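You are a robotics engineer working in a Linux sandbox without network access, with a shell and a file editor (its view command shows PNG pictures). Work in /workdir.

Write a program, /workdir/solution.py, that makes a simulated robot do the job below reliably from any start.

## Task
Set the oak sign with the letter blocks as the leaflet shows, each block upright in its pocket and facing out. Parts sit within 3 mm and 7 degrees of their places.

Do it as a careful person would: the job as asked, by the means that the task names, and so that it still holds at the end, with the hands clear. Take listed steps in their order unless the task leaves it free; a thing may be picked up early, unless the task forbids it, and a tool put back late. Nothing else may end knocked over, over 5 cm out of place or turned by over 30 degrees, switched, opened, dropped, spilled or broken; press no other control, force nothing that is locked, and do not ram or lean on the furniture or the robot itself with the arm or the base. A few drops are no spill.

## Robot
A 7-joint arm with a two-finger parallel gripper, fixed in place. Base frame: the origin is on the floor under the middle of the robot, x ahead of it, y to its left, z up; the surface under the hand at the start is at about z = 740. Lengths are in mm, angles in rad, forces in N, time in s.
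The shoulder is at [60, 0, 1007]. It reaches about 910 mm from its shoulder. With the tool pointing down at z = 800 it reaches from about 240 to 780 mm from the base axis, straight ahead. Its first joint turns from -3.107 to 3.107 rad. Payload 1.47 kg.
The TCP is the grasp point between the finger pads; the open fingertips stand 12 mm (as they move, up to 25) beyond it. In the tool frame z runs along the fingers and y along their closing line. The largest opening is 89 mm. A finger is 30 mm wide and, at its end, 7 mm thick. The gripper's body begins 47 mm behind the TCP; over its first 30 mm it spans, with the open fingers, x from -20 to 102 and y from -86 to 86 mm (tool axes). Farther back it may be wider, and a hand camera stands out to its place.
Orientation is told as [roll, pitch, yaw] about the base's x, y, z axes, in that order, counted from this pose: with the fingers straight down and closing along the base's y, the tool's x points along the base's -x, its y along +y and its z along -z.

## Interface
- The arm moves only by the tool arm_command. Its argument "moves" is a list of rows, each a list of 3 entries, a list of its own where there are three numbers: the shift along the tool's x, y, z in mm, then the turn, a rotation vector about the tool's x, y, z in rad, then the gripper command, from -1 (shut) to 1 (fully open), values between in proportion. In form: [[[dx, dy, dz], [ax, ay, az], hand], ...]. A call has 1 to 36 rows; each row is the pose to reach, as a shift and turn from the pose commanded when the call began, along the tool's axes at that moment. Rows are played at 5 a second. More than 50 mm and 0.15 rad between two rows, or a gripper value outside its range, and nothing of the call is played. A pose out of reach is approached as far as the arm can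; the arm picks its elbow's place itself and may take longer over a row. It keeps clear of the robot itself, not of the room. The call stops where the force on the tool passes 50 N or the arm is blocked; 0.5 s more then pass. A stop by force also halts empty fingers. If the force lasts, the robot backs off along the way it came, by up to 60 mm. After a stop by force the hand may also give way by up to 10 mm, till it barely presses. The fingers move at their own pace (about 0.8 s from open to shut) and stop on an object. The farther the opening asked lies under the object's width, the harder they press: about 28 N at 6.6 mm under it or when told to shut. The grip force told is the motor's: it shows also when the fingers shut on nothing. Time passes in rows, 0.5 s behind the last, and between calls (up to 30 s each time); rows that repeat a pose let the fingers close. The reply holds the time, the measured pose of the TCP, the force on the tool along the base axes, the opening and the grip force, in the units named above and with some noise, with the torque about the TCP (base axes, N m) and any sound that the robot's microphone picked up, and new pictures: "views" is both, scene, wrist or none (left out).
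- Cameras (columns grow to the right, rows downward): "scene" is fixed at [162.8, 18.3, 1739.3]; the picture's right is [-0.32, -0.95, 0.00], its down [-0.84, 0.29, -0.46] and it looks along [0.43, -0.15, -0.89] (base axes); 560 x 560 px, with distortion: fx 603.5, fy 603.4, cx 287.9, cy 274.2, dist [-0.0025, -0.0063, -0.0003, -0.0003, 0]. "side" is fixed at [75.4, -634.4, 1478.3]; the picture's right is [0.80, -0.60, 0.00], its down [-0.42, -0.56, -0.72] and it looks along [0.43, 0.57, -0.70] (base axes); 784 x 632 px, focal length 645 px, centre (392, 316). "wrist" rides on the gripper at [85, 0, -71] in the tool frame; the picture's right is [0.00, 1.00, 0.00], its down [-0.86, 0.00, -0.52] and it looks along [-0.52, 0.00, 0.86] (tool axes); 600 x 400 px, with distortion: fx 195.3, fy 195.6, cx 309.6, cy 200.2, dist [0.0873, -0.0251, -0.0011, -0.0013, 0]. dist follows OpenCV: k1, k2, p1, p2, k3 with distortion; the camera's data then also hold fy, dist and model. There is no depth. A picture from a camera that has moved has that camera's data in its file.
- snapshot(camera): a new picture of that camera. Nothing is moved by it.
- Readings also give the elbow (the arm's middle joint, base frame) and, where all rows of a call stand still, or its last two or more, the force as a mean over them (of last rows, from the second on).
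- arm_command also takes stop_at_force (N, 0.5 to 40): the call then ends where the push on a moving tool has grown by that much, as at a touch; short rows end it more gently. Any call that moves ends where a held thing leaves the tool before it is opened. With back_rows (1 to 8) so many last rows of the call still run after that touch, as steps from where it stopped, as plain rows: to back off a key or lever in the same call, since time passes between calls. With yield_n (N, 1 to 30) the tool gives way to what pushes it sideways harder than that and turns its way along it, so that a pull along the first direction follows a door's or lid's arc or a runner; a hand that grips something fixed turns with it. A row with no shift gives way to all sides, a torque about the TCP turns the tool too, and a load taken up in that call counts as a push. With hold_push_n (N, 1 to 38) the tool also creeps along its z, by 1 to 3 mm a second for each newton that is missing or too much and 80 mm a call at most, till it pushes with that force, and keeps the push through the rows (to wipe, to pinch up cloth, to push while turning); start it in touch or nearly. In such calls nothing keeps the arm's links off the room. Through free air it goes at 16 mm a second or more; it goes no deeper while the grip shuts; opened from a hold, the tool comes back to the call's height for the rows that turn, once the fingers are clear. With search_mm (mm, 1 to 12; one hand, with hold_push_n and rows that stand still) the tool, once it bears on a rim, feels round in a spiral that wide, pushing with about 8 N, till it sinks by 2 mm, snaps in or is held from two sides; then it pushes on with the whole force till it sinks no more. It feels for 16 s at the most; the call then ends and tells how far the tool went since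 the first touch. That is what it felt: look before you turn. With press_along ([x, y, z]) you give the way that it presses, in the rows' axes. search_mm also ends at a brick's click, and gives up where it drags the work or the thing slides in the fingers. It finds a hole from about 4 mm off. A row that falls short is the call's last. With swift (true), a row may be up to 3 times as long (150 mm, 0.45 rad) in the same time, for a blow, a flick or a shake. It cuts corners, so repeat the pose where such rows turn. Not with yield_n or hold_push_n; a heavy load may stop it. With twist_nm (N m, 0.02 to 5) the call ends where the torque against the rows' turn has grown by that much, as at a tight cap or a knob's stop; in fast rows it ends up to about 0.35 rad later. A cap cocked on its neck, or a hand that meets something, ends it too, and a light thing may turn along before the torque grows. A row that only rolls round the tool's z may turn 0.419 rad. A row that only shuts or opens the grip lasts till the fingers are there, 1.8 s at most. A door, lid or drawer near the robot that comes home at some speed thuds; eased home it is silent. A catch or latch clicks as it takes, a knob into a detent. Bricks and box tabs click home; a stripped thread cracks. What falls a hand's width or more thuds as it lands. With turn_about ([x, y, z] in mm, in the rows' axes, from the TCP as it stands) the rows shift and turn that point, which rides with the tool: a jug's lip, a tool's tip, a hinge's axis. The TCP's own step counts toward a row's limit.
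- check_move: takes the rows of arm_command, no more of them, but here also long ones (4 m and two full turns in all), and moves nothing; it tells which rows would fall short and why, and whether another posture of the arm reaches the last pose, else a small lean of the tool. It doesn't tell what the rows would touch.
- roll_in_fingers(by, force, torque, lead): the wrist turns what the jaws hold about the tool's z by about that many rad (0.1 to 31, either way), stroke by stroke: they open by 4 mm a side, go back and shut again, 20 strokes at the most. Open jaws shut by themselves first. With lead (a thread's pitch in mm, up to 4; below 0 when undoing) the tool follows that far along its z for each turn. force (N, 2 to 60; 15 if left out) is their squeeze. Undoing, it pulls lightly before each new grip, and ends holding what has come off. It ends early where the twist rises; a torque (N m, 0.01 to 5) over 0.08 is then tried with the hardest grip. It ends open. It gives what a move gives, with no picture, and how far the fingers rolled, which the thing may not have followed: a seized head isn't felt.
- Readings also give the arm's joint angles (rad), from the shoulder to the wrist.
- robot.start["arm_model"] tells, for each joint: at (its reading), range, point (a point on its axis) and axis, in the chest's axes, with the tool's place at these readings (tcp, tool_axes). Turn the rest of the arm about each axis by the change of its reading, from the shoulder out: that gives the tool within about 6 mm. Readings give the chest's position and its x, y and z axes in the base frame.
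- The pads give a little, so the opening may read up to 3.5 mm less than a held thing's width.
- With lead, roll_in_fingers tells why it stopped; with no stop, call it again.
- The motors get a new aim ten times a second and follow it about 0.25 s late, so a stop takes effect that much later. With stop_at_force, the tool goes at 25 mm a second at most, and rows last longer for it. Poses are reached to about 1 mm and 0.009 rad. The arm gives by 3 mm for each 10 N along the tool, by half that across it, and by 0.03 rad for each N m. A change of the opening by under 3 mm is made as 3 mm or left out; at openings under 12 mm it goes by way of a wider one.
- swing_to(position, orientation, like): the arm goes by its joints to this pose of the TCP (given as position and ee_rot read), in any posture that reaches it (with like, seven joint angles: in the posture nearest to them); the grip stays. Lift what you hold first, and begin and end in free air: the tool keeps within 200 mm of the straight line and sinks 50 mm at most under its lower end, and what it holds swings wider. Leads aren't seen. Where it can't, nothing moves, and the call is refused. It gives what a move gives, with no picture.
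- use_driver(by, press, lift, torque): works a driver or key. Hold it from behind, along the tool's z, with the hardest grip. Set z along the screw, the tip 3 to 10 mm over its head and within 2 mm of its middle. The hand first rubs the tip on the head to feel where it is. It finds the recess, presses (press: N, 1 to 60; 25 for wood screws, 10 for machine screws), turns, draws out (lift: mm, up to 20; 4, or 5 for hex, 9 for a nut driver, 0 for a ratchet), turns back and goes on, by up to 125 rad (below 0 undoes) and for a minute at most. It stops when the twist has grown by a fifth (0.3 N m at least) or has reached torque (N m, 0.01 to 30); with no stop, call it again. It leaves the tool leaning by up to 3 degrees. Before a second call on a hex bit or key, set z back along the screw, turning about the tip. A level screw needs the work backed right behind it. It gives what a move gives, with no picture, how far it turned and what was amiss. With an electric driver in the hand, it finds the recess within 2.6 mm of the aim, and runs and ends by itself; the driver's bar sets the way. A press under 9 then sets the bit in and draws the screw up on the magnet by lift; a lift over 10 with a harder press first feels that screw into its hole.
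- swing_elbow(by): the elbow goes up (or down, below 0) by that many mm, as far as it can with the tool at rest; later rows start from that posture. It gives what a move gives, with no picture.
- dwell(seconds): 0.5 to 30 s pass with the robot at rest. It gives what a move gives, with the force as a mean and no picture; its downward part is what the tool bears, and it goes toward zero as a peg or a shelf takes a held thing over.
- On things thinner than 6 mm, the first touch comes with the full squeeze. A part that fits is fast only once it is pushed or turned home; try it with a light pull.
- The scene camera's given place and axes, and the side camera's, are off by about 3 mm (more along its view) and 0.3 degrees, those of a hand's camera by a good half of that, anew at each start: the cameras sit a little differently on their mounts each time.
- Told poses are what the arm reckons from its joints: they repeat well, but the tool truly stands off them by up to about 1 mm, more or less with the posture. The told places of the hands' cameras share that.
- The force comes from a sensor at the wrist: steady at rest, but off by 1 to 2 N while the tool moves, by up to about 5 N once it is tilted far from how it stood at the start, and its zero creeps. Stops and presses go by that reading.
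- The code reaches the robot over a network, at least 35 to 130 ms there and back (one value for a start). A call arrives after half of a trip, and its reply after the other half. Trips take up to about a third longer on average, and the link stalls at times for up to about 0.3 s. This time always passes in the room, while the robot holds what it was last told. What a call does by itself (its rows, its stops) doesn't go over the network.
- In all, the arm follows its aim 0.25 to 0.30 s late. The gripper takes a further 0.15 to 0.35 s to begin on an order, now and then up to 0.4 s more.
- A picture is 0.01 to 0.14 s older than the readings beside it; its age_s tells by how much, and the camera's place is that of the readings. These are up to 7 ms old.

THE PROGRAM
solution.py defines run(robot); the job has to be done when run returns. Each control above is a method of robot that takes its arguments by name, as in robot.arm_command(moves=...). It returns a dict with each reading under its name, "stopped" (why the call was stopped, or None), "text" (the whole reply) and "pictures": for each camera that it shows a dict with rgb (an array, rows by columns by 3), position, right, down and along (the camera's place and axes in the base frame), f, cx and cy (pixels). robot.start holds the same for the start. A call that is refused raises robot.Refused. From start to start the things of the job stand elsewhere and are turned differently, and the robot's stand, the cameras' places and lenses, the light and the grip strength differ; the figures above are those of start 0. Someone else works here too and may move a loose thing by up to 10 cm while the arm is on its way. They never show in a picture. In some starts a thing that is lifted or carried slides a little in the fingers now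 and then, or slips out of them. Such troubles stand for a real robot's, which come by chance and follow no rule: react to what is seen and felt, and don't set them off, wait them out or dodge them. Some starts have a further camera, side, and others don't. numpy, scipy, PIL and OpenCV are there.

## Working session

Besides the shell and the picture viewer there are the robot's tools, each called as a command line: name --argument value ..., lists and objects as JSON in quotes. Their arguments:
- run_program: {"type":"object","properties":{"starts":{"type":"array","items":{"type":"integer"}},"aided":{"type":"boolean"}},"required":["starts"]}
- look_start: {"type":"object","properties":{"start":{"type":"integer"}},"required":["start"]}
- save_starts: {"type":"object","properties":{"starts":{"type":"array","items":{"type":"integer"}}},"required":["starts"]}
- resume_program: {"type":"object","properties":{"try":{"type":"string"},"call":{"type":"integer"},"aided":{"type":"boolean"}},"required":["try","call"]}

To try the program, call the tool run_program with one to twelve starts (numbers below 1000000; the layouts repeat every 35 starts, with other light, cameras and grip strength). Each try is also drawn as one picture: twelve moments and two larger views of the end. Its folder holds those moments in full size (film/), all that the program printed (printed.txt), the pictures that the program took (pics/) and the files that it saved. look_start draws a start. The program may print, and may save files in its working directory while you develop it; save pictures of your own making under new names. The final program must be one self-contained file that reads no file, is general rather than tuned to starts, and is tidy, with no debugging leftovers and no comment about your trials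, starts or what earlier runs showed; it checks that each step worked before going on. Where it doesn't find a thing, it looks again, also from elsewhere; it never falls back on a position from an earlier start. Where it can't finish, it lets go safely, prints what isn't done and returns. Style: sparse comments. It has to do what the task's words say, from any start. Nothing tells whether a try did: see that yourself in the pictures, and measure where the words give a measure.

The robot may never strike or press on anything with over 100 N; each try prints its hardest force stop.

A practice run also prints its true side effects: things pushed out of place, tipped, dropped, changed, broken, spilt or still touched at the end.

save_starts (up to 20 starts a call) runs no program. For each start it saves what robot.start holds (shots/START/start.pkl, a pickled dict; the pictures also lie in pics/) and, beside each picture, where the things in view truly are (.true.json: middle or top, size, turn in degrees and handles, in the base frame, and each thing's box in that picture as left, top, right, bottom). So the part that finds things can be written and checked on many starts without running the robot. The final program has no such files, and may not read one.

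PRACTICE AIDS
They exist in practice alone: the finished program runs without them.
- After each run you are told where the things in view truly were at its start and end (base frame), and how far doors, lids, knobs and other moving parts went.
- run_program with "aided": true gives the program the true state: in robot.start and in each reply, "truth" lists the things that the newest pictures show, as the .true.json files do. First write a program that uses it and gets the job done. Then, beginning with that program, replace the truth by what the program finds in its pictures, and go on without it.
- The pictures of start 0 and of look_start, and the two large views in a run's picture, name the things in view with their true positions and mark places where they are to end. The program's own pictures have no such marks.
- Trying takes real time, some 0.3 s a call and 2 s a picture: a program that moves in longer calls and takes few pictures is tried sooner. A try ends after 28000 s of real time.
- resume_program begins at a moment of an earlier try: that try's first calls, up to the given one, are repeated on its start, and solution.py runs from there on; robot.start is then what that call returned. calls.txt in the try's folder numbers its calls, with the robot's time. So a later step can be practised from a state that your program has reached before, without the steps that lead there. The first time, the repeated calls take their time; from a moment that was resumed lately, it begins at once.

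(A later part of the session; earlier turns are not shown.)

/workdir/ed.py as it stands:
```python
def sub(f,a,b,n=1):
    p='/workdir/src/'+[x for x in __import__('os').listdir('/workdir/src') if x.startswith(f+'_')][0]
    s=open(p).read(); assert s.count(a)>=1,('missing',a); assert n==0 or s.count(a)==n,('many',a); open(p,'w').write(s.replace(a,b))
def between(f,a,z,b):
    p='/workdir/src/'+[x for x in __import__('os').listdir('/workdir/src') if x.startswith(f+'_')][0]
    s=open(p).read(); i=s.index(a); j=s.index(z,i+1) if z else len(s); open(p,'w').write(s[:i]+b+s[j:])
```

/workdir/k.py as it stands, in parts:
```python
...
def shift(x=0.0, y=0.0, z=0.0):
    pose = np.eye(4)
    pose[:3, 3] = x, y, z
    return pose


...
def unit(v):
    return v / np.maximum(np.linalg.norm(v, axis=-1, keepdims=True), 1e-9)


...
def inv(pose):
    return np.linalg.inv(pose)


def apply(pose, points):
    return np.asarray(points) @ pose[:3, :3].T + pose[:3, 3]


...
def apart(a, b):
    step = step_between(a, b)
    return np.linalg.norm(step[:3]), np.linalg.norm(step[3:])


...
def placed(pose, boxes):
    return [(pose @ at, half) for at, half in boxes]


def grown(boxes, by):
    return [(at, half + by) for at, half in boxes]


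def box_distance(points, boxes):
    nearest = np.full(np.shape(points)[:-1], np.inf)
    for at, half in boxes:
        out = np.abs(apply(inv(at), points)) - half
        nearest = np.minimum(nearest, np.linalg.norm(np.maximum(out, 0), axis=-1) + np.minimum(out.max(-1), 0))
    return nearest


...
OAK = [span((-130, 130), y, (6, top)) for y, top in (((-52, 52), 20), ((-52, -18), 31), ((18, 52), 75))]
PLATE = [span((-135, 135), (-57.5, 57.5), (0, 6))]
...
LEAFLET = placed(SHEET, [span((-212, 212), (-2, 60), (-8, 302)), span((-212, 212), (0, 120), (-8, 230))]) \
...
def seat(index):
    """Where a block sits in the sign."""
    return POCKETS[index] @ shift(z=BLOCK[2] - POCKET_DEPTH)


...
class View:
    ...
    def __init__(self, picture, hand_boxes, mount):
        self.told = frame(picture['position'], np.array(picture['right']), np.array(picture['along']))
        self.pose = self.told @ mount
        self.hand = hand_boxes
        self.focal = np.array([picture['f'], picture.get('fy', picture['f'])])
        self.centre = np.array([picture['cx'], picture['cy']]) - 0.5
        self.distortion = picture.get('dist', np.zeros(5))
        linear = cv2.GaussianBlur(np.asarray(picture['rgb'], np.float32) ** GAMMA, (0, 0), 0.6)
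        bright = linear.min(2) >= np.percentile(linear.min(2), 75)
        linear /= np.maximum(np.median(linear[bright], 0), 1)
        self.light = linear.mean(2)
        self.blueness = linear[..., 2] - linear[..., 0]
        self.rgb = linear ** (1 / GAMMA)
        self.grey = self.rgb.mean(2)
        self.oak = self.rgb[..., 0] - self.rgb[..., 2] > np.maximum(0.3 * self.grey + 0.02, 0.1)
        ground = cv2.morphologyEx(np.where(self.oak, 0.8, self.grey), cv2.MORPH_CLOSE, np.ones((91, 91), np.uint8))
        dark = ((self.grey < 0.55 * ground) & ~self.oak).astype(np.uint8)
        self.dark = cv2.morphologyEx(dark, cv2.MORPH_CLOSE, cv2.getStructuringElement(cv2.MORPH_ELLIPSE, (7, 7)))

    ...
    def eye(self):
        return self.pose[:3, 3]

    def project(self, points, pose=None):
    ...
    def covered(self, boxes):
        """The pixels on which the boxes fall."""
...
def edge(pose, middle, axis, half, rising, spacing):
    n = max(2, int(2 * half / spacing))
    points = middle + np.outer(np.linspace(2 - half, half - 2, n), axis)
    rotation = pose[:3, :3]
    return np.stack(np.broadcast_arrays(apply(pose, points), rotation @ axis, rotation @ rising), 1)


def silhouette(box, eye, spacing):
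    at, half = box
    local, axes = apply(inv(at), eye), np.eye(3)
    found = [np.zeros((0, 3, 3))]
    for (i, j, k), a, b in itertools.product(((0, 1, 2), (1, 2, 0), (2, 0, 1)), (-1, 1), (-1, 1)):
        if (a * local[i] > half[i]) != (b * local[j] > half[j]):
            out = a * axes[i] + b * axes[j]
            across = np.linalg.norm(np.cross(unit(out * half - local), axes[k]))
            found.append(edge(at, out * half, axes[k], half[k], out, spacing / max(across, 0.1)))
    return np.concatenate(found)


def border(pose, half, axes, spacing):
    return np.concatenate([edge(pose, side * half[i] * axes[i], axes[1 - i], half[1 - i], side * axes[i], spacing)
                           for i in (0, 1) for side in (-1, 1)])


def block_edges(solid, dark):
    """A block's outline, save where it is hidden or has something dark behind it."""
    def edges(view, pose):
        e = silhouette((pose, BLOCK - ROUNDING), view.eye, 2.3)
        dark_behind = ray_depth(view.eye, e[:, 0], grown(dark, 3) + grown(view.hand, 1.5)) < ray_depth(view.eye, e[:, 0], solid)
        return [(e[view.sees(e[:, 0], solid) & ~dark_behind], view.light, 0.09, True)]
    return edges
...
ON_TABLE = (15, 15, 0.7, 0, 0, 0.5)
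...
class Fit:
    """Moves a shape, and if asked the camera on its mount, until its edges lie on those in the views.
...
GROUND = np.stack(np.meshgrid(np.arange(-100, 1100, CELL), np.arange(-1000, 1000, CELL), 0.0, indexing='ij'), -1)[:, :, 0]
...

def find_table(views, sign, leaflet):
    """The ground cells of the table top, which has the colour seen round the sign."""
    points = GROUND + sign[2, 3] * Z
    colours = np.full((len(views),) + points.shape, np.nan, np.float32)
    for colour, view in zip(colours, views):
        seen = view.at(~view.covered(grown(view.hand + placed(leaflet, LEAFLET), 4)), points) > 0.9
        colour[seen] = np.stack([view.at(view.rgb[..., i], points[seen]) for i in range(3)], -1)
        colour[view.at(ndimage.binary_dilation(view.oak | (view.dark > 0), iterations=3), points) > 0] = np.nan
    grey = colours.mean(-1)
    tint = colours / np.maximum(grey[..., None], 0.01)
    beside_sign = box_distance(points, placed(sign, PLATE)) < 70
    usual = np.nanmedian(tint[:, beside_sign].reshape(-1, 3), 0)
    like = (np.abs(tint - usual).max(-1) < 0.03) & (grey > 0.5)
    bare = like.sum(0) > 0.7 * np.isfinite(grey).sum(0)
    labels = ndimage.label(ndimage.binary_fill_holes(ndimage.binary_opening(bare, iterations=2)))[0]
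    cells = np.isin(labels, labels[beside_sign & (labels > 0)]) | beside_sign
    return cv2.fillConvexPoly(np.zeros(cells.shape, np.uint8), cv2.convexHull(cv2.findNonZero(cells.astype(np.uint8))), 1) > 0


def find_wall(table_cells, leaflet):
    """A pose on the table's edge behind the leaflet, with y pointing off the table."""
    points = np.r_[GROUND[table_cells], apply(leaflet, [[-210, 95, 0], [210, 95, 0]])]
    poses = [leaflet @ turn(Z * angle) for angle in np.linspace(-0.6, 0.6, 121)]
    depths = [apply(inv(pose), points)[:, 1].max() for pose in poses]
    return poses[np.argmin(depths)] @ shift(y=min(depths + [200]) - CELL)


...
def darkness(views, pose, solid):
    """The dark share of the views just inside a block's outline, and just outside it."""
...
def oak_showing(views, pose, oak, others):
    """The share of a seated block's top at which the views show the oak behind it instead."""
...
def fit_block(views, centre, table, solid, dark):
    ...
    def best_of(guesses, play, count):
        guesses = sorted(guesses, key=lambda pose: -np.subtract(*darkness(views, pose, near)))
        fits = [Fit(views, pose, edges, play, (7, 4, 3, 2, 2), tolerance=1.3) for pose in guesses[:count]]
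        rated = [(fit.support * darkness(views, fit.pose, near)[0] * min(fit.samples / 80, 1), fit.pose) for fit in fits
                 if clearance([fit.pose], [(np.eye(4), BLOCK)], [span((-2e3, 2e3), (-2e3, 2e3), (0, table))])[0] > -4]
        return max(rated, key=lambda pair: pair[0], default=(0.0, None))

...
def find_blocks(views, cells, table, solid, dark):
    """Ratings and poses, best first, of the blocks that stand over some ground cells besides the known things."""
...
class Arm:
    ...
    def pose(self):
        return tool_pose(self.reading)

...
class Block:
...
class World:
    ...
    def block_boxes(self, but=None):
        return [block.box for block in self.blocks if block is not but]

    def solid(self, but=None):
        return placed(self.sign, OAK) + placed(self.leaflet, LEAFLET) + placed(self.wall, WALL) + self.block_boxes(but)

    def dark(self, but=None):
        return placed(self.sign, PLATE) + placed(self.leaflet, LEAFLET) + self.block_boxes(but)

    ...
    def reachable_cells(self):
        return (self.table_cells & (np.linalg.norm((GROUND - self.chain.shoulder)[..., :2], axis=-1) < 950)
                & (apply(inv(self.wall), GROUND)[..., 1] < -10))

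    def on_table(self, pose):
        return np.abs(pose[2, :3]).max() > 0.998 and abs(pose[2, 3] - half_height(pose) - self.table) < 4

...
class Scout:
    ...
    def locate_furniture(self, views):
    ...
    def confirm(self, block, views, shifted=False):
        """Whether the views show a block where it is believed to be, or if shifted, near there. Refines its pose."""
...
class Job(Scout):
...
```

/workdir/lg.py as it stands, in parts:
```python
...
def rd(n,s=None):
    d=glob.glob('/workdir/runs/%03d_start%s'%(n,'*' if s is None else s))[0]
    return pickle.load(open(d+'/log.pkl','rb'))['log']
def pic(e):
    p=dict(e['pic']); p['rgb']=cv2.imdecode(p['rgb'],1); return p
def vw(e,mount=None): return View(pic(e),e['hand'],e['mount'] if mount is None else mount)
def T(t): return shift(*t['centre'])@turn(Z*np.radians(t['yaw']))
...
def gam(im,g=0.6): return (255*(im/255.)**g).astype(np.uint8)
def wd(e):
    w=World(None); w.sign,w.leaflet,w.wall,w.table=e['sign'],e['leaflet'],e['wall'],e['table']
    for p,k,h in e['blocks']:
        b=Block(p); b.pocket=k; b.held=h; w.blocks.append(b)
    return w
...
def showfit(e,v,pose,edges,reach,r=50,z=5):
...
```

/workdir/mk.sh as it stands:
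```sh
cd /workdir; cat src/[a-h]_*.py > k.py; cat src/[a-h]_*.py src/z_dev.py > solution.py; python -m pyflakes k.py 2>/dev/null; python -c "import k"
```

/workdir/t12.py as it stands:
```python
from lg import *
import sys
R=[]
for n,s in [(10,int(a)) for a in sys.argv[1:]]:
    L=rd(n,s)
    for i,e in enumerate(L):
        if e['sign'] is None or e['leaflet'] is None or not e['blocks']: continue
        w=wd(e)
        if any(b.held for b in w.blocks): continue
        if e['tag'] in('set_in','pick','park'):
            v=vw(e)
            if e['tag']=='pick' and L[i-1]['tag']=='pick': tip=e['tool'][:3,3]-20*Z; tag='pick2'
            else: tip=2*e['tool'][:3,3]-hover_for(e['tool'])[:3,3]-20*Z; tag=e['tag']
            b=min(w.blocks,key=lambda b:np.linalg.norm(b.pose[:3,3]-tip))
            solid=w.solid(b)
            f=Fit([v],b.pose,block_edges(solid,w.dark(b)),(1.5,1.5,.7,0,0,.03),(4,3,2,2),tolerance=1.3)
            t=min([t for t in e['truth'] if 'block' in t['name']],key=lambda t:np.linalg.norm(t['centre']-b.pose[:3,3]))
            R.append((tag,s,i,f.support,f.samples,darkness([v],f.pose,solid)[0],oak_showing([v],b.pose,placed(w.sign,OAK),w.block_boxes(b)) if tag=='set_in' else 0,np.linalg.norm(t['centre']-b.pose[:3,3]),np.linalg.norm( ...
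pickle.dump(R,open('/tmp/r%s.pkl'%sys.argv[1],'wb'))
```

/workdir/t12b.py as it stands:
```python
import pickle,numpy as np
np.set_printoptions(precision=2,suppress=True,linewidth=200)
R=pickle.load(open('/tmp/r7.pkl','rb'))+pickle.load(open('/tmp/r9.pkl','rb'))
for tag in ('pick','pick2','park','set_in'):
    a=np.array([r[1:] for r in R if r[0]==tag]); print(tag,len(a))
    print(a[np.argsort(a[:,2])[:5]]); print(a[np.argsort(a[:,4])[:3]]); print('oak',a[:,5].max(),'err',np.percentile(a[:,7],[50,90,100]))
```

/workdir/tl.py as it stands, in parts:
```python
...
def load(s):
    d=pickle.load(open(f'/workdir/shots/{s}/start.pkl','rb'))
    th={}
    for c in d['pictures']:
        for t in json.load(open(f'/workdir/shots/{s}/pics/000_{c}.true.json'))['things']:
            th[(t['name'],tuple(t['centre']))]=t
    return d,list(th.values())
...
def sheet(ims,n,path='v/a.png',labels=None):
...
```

View /workdir/v/a.png

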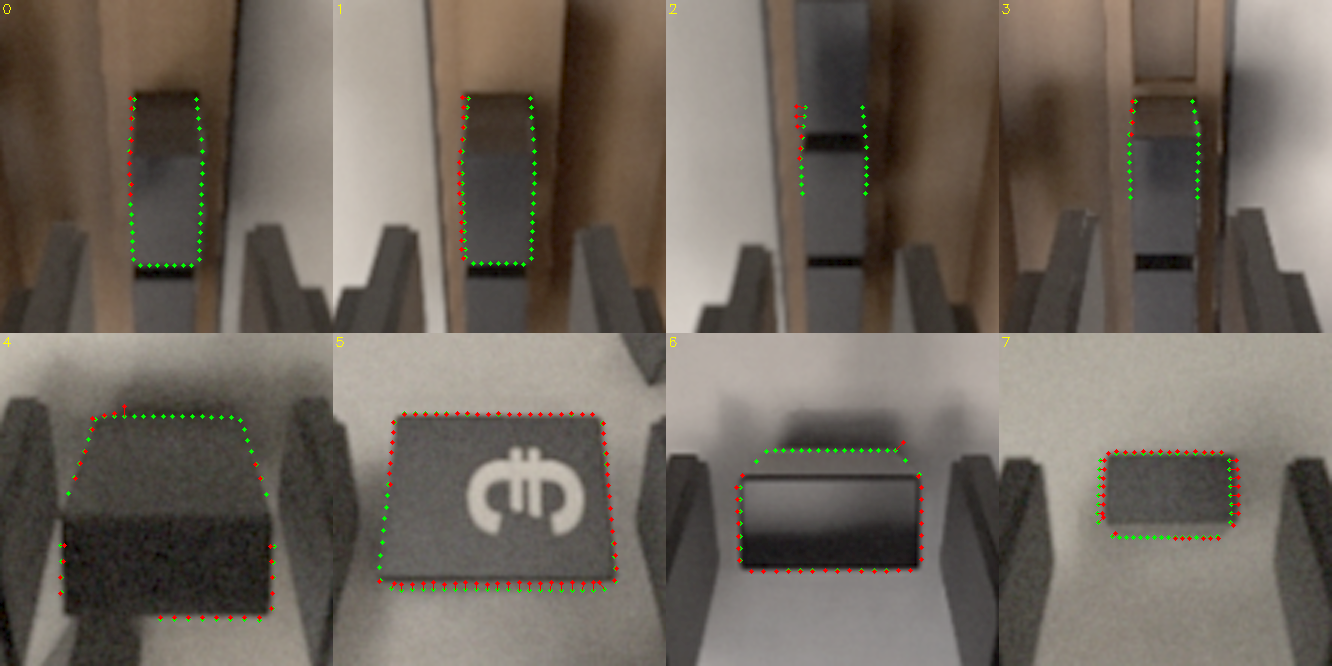

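```bash
cd /workdir && python - <<'E'
from ed import *
between('d','def silhouette','def border','''def silhouette(box, eye, spacing):
    """A box's outline, save that of faces seen at a grazing angle, which mirror the ground."""
    at, half = box
    local, axes = apply(inv(at), eye), np.eye(3)
    found = [np.zeros((0, 3, 3))]
    for (i, j, k), a, b in itertools.product(((0, 1, 2), (1, 2, 0), (2, 0, 1)), (-1, 1), (-1, 1)):
        out = a * axes[i] + b * axes[j]
        sight = unit(local - out * half)
        if min(a * sight[i], b * sight[j]) < 0.02 and max(a * sight[i], b * sight[j]) > 0.25:
            found.append(edge(at, out * half, axes[k], half[k], out, spacing / np.hypot(sight[i], sight[j])))
    return np.concatenate(found)


''')
sub('d',"""        self.blueness = linear[..., 2] - linear[..., 0]
""","""        self.blueness = linear[..., 2] - linear[..., 0]
        self.light_or_oak = np.maximum(self.light, 0.8 * self.light - 2 * self.blueness)
""")
sub('d',"~dark_behind], view.light, 0.09","~dark_behind], view.light_or_oak, 0.09")
E
sh mk.sh; OMP_NUM_THREADS=1 python t12.py 7 1 8 11 14 & OMP_NUM_THREADS=1 python t12.py 9 4 20 28 34; wait; python t12b.py
```

```text
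pick 111
[[ 11.   101.     0.41  41.     0.92   0.     0.97   1.67]
 [ 14.   141.     0.41  41.     0.92   0.     1.39   1.57]
 [ 11.   155.     0.46  41.     0.92   0.     0.77   1.45]
 [ 11.   128.     0.46  41.     0.92   0.     0.84   1.56]
 [ 11.    78.     0.55  20.     0.92   0.     0.7    1.24]]
[[  7.    53.     1.    35.     0.64   0.     1.22   1.1 ]
 [  7.   128.     1.    35.     0.69   0.     0.87   1.27]
 [  7.    78.     1.    35.     0.71   0.     1.05   1.46]]
oak 0.0 err [0.86 1.46 1.81]
pick2 104
[[ 28.   113.     0.58  45.     0.94   0.     1.46   1.7 ]
 [  1.   119.     0.67  51.     0.94   0.     0.93   1.11]
 [  8.    83.     0.67  42.     0.91   0.     0.85   1.11]
 [ 34.    65.     0.75  52.     0.8    0.     0.82   0.88]
 [  9.    86.     0.76  50.     0.94   0.     0.36   0.45]]
[[  7.   104.     0.91  33.     0.73   0.     1.01   1.65]
 [  7.    54.     0.88  33.     0.73   0.     0.84   1.31]
 [  7.   129.     0.91  33.     0.73   0.     1.     1.39]]
oak 0.0 err [0.96 1.55 2.04]
park 24
[[  8.    86.     0.74  42.     0.92   0.     0.11   0.41]
 [ 14.    32.     0.87  52.     0.94   0.     1.67   1.33]
 [ 14.    78.     0.87  52.     0.94   0.     1.27   1.6 ]
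 [  8.    80.     0.92  52.     0.94   0.     0.7    0.57]
 [  9.   159.     0.92  52.     0.94   0.     0.72   0.48]]
[[  8.   127.     1.    49.     0.76   0.     0.7    1.07]
 [  1.   122.     1.    28.     0.89   0.     0.97   0.84]
 [ 11.    45.     1.    28.     0.89   0.     1.87   1.71]]
oak 0.0 err [1.   1.53 1.71]
set_in 67
[[  8.   133.     0.35  20.     0.92   0.     0.41   0.28]
 [ 14.   114.     0.39  41.     0.92   0.     1.44   1.64]
 [  9.   111.     0.41  29.     0.91   0.     0.7    0.68]
 [ 14.    83.     0.41  41.     0.91   0.     0.15   0.87]
 [ 34.    36.     0.45  20.     0.91   0.     1.27   1.61]]
[[  7.   172.     0.91  23.     0.89   0.     1.12   1.1 ]
 [  7.    37.     0.76  29.     0.91   0.     1.27   1.02]
 [  7.    52.     0.97  30.     0.91   0.     1.41   0.81]]
oak 0.0 err [0.81 1.65 2.23]
```

```bash
cd /workdir && cat > t11.py <<'E'
from lg import *
ims=[]
for s,i in ((14,141),(11,128),(8,83),(1,119)):
    e=rd(10,s)[i]; v=vw(e); w=wd(e)
    b=min(w.blocks,key=lambda b:np.linalg.norm((b.pose-e['tool'])[:2,3]))
    ims.append(showfit(e,v,b.pose,block_edges(w.solid(b),w.dark(b)),2,55,3))
    u=np.rint(v.project(b.pose[:3,3]))
    ims.append(cv2.resize(255*np.clip(cv2.getRectSubPix(v.light_or_oak,(111,111),tuple(u)),0,1)**.45,None,fx=3,fy=3))
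    print(v.light_or_oak[int(u[1])+15,int(u[0])-18:int(u[0])+19])
sheet(ims,4)
E
python t11.py
```

```text
[0.08 0.1  0.11 0.11 0.1  0.08 0.06 0.04 0.03 0.03 0.03 0.03 0.03 0.03 0.02 0.02 0.02 0.02 0.02 0.02 0.02 0.02 0.02 0.02 0.02 0.02 0.02 0.02 0.01 0.01 0.02 0.02 0.02 0.02 0.02 0.02 0.02]
[0.24 0.28 0.27 0.25 0.21 0.14 0.07 0.03 0.02 0.02 0.02 0.02 0.02 0.02 0.01 0.01 0.01 0.01 0.01 0.01 0.01 0.01 0.01 0.01 0.01 0.01 0.01 0.01 0.02 0.03 0.03 0.04 0.04 0.03 0.03 0.02 0.01]
[0.13 0.14 0.14 0.11 0.06 0.03 0.02 0.03 0.04 0.03 0.03 0.04 0.04 0.03 0.03 0.03 0.03 0.03 0.03 0.03 0.03 0.03 0.02 0.02 0.02 0.02 0.01 0.01 0.01 0.01 0.01 0.01 0.04 0.08 0.1  0.11 0.11]
[0. 0. 0. 0. 0. 0. 0. 0. 0. 0. 0. 0. 0. 0. 0. 0. 0. 0. 0. 0. 0. 0. 0. 0. 0. 0. 0. 0. 0. 0. 0. 0. 0. 0. 0. 0. 0.]
```

View /workdir/v/a.png

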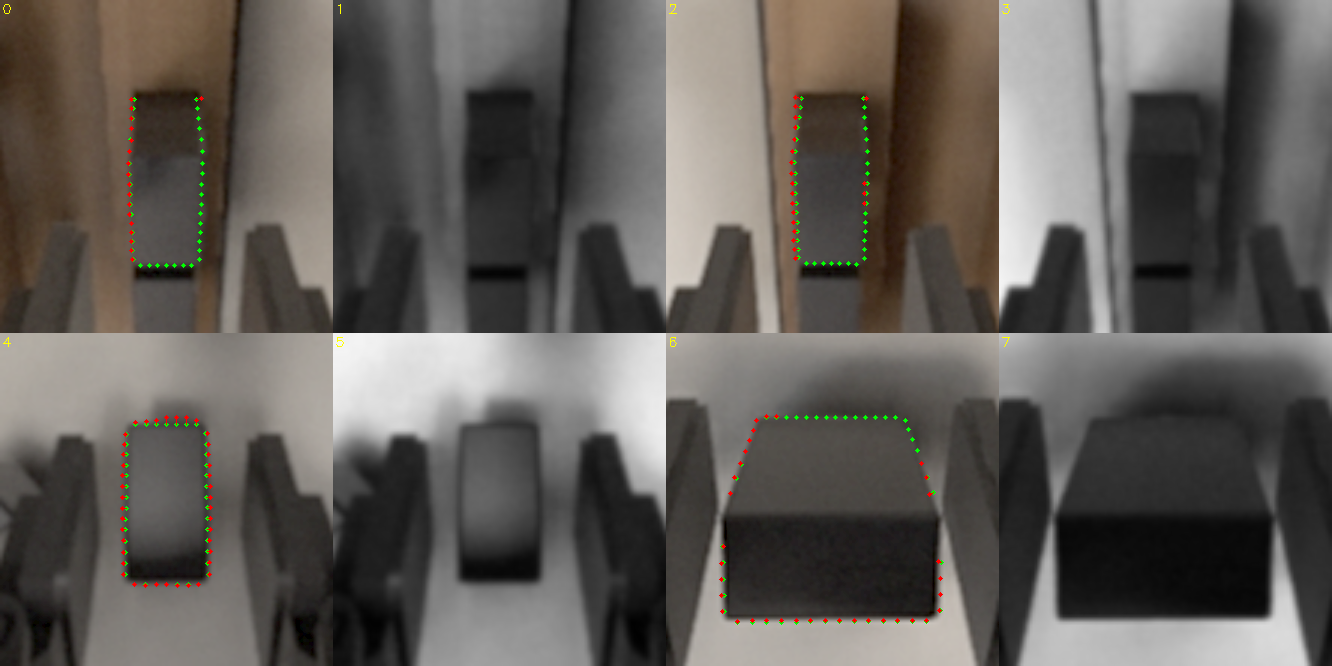

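```bash
cd /workdir && python - <<'E'
from ed import *
between('h','    def confirm(','    def recheck','''    def confirm(self, block, views, shifted=False):
        """Whether the views show a block where it is believed to be, or if shifted, near there. Refines its pose."""
        world = self.world
        if block.pocket is not None:
            return oak_showing(views, block.pose, placed(world.sign, OAK), world.block_boxes(block)) < 0.3
        solid = world.solid(block)
        edges, flat = block_edges(solid, world.dark(block)), world.on_table(block.pose)
        fit = Fit(views, block.pose, edges, (1.5, 1.5, 0.7, 0, 0, 0.03) if flat else (1, 1, 1, 0.04, 0.04, 0.04),
                  (4, 3, 2, 2), tolerance=1.3)
        if shifted and flat and fit.support < 0.8:
            wide = Fit(views, block.pose, edges, ON_TABLE, (12, 8, 6, 4, 3, 2), tolerance=1.3)
            fit = wide if wide.support > fit.support + 0.15 and wide.samples > 25 else fit
        if darkness(views, fit.pose, solid)[0] < 0.5 or (fit.samples > 15 and fit.support < (0.48 if flat else 0.3)):
            return False
        block.pose = fit.pose
        return True

''')
E
sh mk.sh; cat > t14.py <<'E'
from lg import *
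import sys,time,k
from tl import load
class R: 
    Refused=KeyError
def job(s):
    r=R(); r.start=load(s%35)[0]; return Job(r)
if __name__=='__main__':
  n=int(sys.argv[1]); ims=[]
  for s in map(int,sys.argv[2:]):
    L=rd(n,s); j=job(s)
    st=[i for i,e in enumerate(L) if e['tag'] in('sweep','<listcomp>') and (i==0 or L[i-1]['tag'] not in('sweep','<listcomp>'))]
    for i in st[:4]:
        m=i
        while m<len(L) and L[m]['tag']==L[i]['tag'] and m<i+7: m+=1
        e=L[i] if i else L[12]
        views=[vw(x,e['mount']) for x in L[i:m]]
        j.world=w=wd(e); w.chain=j.arm.chain
        tb=[t for t in L[m-1]['truth'] if 'block' in t['name']]
        ts=[t for t in L[m-1]['truth'] if 'oak' in t['name']][0]; sg=shift(z=-37)@T(ts)
        w.blocks=[]
        for p in range(11):
            if min(np.linalg.norm(t['centre']-(sg@seat(p))[:3,3]) for t in tb)<4:
                b=Block(w.sign@seat(p)); b.pocket=p; w.blocks.append(b)
        ns=len(w.blocks); t0=time.time()
        if not j.locate_furniture(views): print(s,i,len(views),'NO FURNITURE'); continue
        w.blocks=[b for b in w.blocks if j.confirm(b,views)]
        f=find_blocks(views,w.reachable_cells(),w.table,w.solid(),w.dark())
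        out=[]
        for r,p in f:
            d=min(np.linalg.norm(t['centre']-p[:3,3]) for t in tb)
            out.append('%.2f'%r+('' if d<3 else '(%d %d %d d%d)'%(*p[:3,3],d)))
        print(s,i,len(views),'seated',ns,len(w.blocks),'of',len(tb),'found',len(f),*out,'%.0fs'%(time.time()-t0),flush=True)
        if i==st[1]:
            im=np.dstack([w.table_cells*120,w.reachable_cells()*120,0*w.table_cells]).astype(np.uint8)
            for t in tb: cv2.circle(im,(int((t['centre'][1]+1000)/5),int((t['centre'][0]+100)/5)),3,(255,255,255),-1)
            cv2.circle(im,(200,20),3,(0,0,255),-1); ims.append(im[::-1,::-1])
  sheet(ims,3,'v/t%s.png'%sys.argv[2])
E
OMP_NUM_THREADS=1 python t14.py 10 7 1 8 11 14 >/tmp/a.txt 2>&1 & OMP_NUM_THREADS=1 python t14.py 10 9 4 20 28 34; wait; cat /tmp/a.txt
```

```text
9 0 6 seated 0 0 of 11 found 11 0.99 0.99 0.98 0.98 0.98 0.98 0.98 0.97 0.96 0.95 0.94 15s
9 36 7 seated 2 2 of 11 found 9 0.99 0.98 0.98 0.97 0.97 0.96 0.96 0.95 0.94 12s
9 47 7 seated 2 2 of 11 found 9 0.99 0.98 0.98 0.98 0.98 0.96 0.96 0.94 0.94 13s
9 63 7 seated 3 3 of 11 found 8 0.98 0.98 0.98 0.97 0.96 0.96 0.95 0.94 10s
4 0 7 seated 0 0 of 11 found 11 0.99 0.99 0.99 0.98 0.98 0.98 0.98 0.97 0.96 0.95 0.94 16s
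4 38 7 seated 0 0 of 11 found 11 0.99 0.99 0.98 0.98 0.98 0.98 0.98 0.98 0.97 0.96 0.93 17s
4 50 7 seated 1 1 of 11 found 10 0.99 0.98 0.98 0.98 0.98 0.98 0.97 0.97 0.96 0.96 21s
4 61 7 seated 1 1 of 11 found 10 0.98 0.98 0.97 0.96 0.95 0.95 0.86 0.86 0.86 0.79 22s
20 0 7 seated 0 0 of 11 found 11 0.99 0.98 0.98 0.98 0.98 0.98 0.98 0.97 0.97 0.96 0.96 13s
20 42 7 seated 2 2 of 11 found 9 0.98 0.98 0.98 0.98 0.97 0.96 0.96 0.96 0.95 12s
20 57 7 seated 2 2 of 11 found 9 0.98 0.98 0.97 0.97 0.97 0.96 0.96 0.93 0.93 11s
20 77 7 seated 3 3 of 11 found 8 0.99 0.98 0.98 0.98 0.98 0.97 0.96 0.95 13s
28 0 7 seated 0 0 of 11 found 11 0.98 0.97 0.97 0.96 0.96 0.96 0.96 0.95 0.95 0.95 0.94 16s
28 36 7 seated 1 1 of 11 found 10 0.99 0.98 0.98 0.97 0.97 0.97 0.96 0.95 0.94 0.94 17s
28 47 7 seated 1 1 of 11 found 9 0.97 0.97 0.97 0.96 0.96 0.94 0.94 0.92 0.89 11s
28 63 7 seated 2 2 of 11 found 9 0.99 0.98 0.98 0.97 0.96 0.96 0.96 0.95 0.93 14s
34 0 7 seated 0 0 of 11 found 11 0.98 0.98 0.98 0.98 0.98 0.97 0.96 0.96 0.95 0.94 0.92 14s
34 37 7 seated 2 2 of 11 found 9 0.98 0.98 0.98 0.98 0.98 0.98 0.97 0.96 0.93 13s
34 48 7 seated 2 2 of 11 found 9 0.99 0.98 0.98 0.96 0.94 0.93 0.93 0.90 0.90 21s
34 69 7 seated 4 4 of 11 found 7 0.98 0.98 0.98 0.98 0.97 0.97 0.93 18s
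7 0 7 seated 0 0 of 11 found 11 0.99 0.98 0.98 0.98 0.98 0.98 0.97 0.97 0.96 0.96 0.95 16s
7 55 7 seated 5 5 of 11 found 6 0.98 0.98 0.98 0.97 0.97 0.97 15s
7 66 7 seated 5 5 of 11 found 6 0.99 0.98 0.98 0.97 0.97 0.96 12s
7 80 7 seated 5 5 of 11 found 6 0.98 0.98 0.98 0.98 0.97 0.96 14s
1 0 7 seated 0 0 of 11 found 11 0.98 0.98 0.98 0.98 0.97 0.97 0.97 0.97 0.94 0.94 0.70 22s
1 50 7 seated 3 3 of 11 found 9 0.98 0.98 0.97 0.97 0.97 0.95 0.94 0.69 0.50(172 174 756 d292) 24s
1 67 7 seated 4 4 of 11 found 7 0.98 0.98 0.98 0.97 0.97 0.97 0.71 27s
1 94 7 seated 6 6 of 11 found 6 0.99 0.98 0.98 0.95 0.72 0.50(172 175 756 d292) 25s
8 0 7 seated 0 0 of 11 found 11 0.98 0.98 0.97 0.97 0.97 0.97 0.97 0.96 0.96 0.96 0.95 23s
8 46 7 seated 3 3 of 11 found 8 0.98 0.97 0.97 0.97 0.97 0.96 0.96 0.94 24s
8 61 7 seated 3 3 of 11 found 8 0.96 0.95 0.94 0.92 0.92 0.88 0.84 0.84 15s
8 134 7 seated 11 11 of 11 found 0 17s
11 0 7 seated 0 0 of 11 found 12 0.98 0.98 0.97 0.97 0.97 0.97 0.96 0.95 0.94 0.92 0.91 0.54(173 160 756 d403) 13s
11 52 7 seated 4 4 of 11 found 8 0.98 0.98 0.97 0.96 0.94 0.91 0.91 0.57(174 160 756 d209) 11s
11 67 7 seated 4 4 of 11 found 7 0.97 0.97 0.97 0.97 0.93 0.91 0.85 19s
11 79 7 seated 4 4 of 11 found 8 0.98 0.97 0.97 0.94 0.94 0.94 0.91 0.56(174 180 756 d207) 11s
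14 0 7 seated 0 0 of 11 found 11 0.98 0.98 0.98 0.97 0.97 0.97 0.97 0.97 0.96 0.96 0.96 16s
14 48 7 seated 2 2 of 11 found 9 0.98 0.98 0.98 0.97 0.96 0.96 0.96 0.96 0.93 14s
14 63 7 seated 2 2 of 11 found 9 0.98 0.97 0.97 0.97 0.97 0.95 0.92 0.91 0.66 9s
14 84 7 seated 3 3 of 11 found 8 0.98 0.97 0.97 0.96 0.96 0.96 0.95 0.95 10s
```

```bash
cd /workdir && cat > t11.py <<'E'
from lg import *
ims=[]
L=rd(10,1)
for i in (2,4): ims.append(gam(pic(L[i])['rgb']))
L=rd(10,11)
for i in (2,4): ims.append(gam(pic(L[i])['rgb']))
sheet(ims,2); a=cv2.imread('v/a.png'); b=cv2.imread('v/t7.png'); cv2.imwrite('v/a.png',np.vstack([a,b]))
print([ (t['centre'].round(),t['yaw']) for t in rd(10,1)[3]['truth']])
E
python t11.py
```

```text
Traceback (most recent call last):
  File "/workdir/t11.py", line 8, in <module>
    print([ (t['centre'].round(),t['yaw']) for t in rd(10,1)[3]['truth']])
             ^^^^^^^^^^^^^^^^^
AttributeError: 'list' object has no attribute 'round'. Did you mean: 'count'?
```

View /workdir/v/a.png

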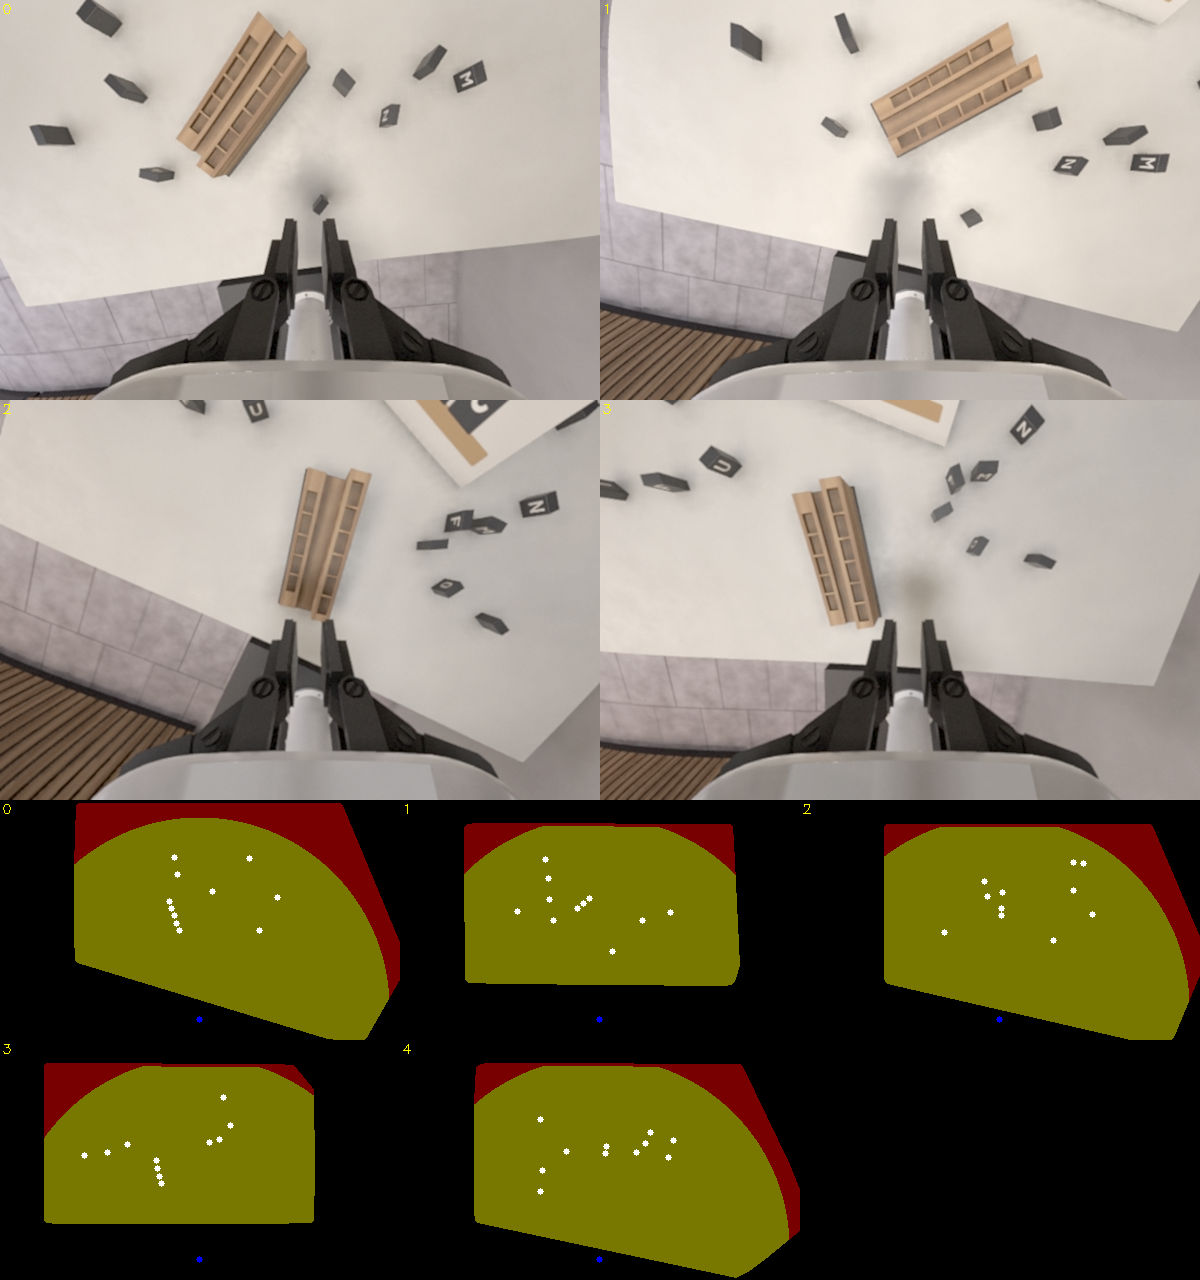

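```bash
cd /workdir && python - <<'E'
from ed import *
between('e','def find_table','def find_wall','''def convex(cells):
    outline = cv2.convexHull(cv2.findNonZero(cells.astype(np.uint8)))
    return cv2.fillConvexPoly(np.zeros(cells.shape, np.uint8), outline, 1) > 0


def find_table(views, sign, leaflet):
    """The ground cells of the table top: the plain stretch that has the colour seen round the sign."""
    points = GROUND + sign[2, 3] * Z
    colours = np.full((len(views),) + points.shape, np.nan, np.float32)
    for colour, view in zip(colours, views):
        seen = view.at(~view.covered(grown(view.hand + placed(leaflet, LEAFLET), 4)), points) > 0.9
        colour[seen] = np.stack([view.at(view.rgb[..., i], points[seen]) for i in range(3)], -1)
        colour[view.at(ndimage.binary_dilation(view.oak | (view.dark > 0), iterations=3), points) > 0] = np.nan
    grey = colours.mean(-1)
    tint = colours / np.maximum(grey[..., None], 0.01)
    beside_sign = box_distance(points, placed(sign, PLATE)) < 70
    usual = np.nanmedian(tint[:, beside_sign].reshape(-1, 3), 0)
    slope = np.hypot(*np.gradient(grey, axis=(1, 2)))
    like = (np.abs(tint - usual).max(-1) < 0.03) & (grey > 0.5) & (slope < 0.02 * grey)
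    bare = like.sum(0) > 0.6 * np.isfinite(slope).sum(0)
    labels = ndimage.label(ndimage.binary_fill_holes(ndimage.binary_opening(bare, iterations=2)))[0]
    return convex(np.isin(labels, labels[beside_sign & (labels > 0)]) | beside_sign)


''')
sub('e','min(fit.samples / 80, 1)','min(fit.samples / 70, 1)')
E
sh mk.sh; cat > t15.py <<'E'
from lg import *
import sys,k
ims=[]
cv=k.convex
def c2(c):
    global raw; raw=c; return cv(c)
k.convex=c2
for n,s in [(10,x) for x in (7,1,8,11,14,9,4,20,28,34)]+[(9,0),(9,2),(9,3)]:
    L=rd(n,s); e=L[13]
    views=[vw(x,e['mount']) for x in L[:7] if x['tag']==L[0]['tag']]
    c=find_table(views,e['sign'],e['leaflet']); wl=find_wall(c,e['leaflet'])
    im=np.dstack([c*120,raw*120,0*c]).astype(np.uint8)
    im[np.abs(apply(inv(wl),GROUND)[...,1])<4]=255
    im[box_distance(GROUND+745*Z,placed(e['leaflet'],LEAFLET))<0,2]=255
    for t in e['truth']: cv2.circle(im,(int((t['centre'][1]+1000)/5),int((t['centre'][0]+100)/5)),3,(255,255,255),-1)
    cv2.circle(im,(200,20),3,(0,0,255),-1); ims.append(im[::-1,::-1])
sheet(ims,4)
E
python t15.py
```

```text
(no output)
```

View /workdir/v/a.png

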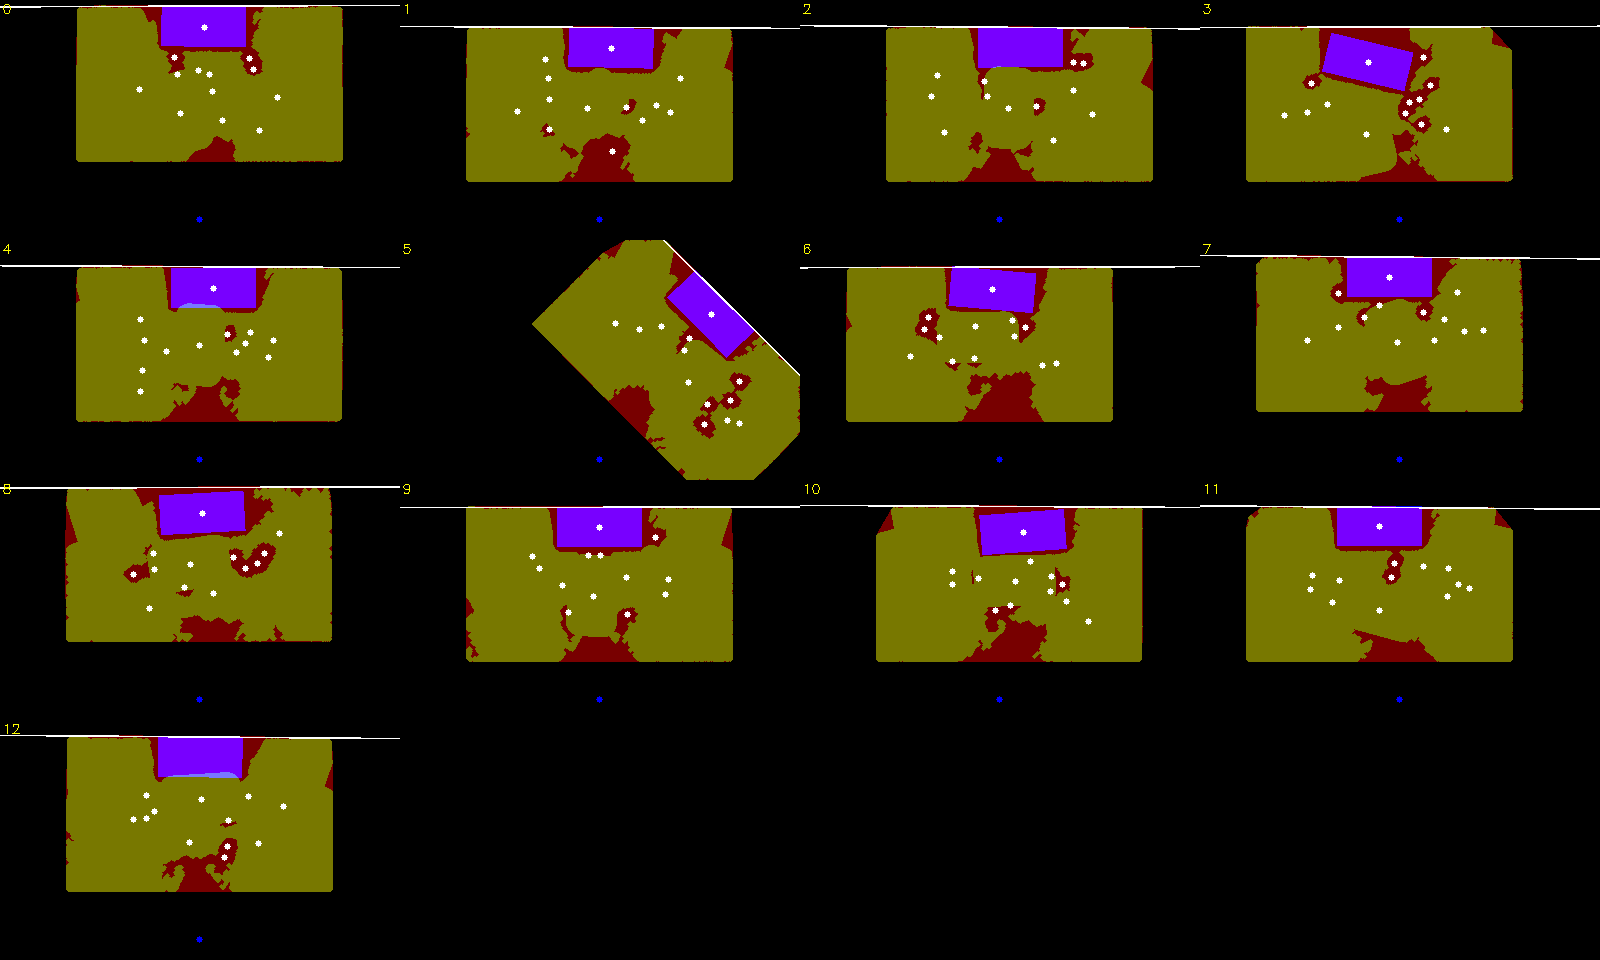

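```bash
cd /workdir && cat > t16.py <<'E'
from lg import *
ims=[]; A=[]
for n,s in [(10,x) for x in (7,1,8,11,14,9,4,20,28,34)]+[(9,0),(9,1),(9,2),(9,3)]:
    L=rd(n,s)
    for i,e in enumerate(L):
        if not e['grasp']: continue
        w=wd(e); b=[b for b in w.blocks if b.held][0]; v=vw(e)
        tb=[t for t in e['truth'] if 'block' in t['name']]
        t=min(tb,key=lambda t:np.linalg.norm(t['centre']-b.pose[:3,3]))
        R=e['tool'][:3,:3]
        ed=block_edges(w.solid(b),w.dark(b))
        f=Fit([v],b.pose,ed,(2,.5,2,0,.08,0),(10,6,4,3,2),axes=e['tool'])
        d=(t['centre']-b.pose[:3,3])@R; m=(f.pose-b.pose)[:3,3]@R
        A.append((n,s,i,*d,t['tilt'],*m,np.degrees(apart(f.pose,b.pose)[1]),f.support,f.samples))
        if np.linalg.norm(d)>2.2 or len(A)%25==1: ims.append(showfit(e,v,b.pose,ed,8,70,3)); print(len(ims)-1,np.array(A[-1]))
A=np.array(A); print(len(A),'true',A[:,3:6].std(0),A[:,3:6].mean(0),'resid',(A[:,3:6]-A[:,7:10]).std(0),(A[:,3:6]-A[:,7:10]).mean(0),np.percentile(A[:,10],[50,90,100]))
sheet(ims[:12],4)
E
python t16.py
```

```text
0 [10.    7.   31.   -1.1   0.07  0.52  0.   -0.44 -0.18  0.63  2.1   0.9  20.  ]
1 [ 10.     1.   127.    -0.33  -0.06   3.68   0.     1.07  -0.21   3.02   4.1    1.    24.  ]
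2 [ 10.     1.   132.    -0.51  -0.72  -0.05   0.    -0.01  -0.24   0.41   1.22   1.    22.  ]
3 [10.   14.   41.   -0.91  0.09  2.13  1.    0.54  0.09  1.43  2.19  1.   19.  ]
4 [10.   14.   46.   -1.03 -0.16  1.23  0.   -0.24  0.05  0.59  1.55  0.86 21.  ]
5 [ 10.     9.   157.     0.02  -0.04   3.68   0.     0.5   -0.16   2.47   4.22   1.    24.  ]
6 [ 10.     9.   158.    -0.76   0.26   3.68   0.     0.55   0.02   2.44   3.43   1.    24.  ]
7 [10.    4.   48.   -0.12  0.04  0.96  0.   -0.35  0.34  0.27  0.61  0.94 18.  ]
8 [10.   28.   28.   -2.33 -0.16  2.24  0.   -0.03  0.19  2.07  3.05  0.95 19.  ]
9 [10.   28.   29.   -2.59  0.12  3.65  0.    0.7   0.18  2.91  4.15  1.   24.  ]
10 [ 10.    28.   121.    -1.29  -0.28   3.69   0.     1.2   -0.15   3.31   3.77   1.    24.  ]
11 [ 9.    0.   31.    0.09 -0.33  2.4   0.   -0.06  0.27  0.78  0.91  0.89 19.  ]
12 [ 9.    0.   43.   -1.26  0.24  1.74  0.   -1.44 -0.15  0.88  3.54  0.88 17.  ]
13 [ 9.    0.   63.   -1.39  0.14  1.84  0.   -0.48 -0.19  0.29  1.63  0.73 22.  ]
14 [ 9.    1.   40.   -1.33 -0.13  2.31  2.    0.46  0.14  0.73  0.74  0.62 13.  ]
15 [ 9.    1.   41.   -0.56 -0.25  2.25  2.    0.87 -0.18  1.65  1.64  0.94 18.  ]
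16 [ 9.    2.   43.   -1.89  0.3   0.57  0.    1.72  0.01  1.42  2.12  0.14 21.  ]
145 true [0.64 0.36 0.96] [-0.63  0.02  0.48] resid [0.76 0.41 0.66] [-0.46  0.01  0.09] [1.27 2.18 4.22]
```

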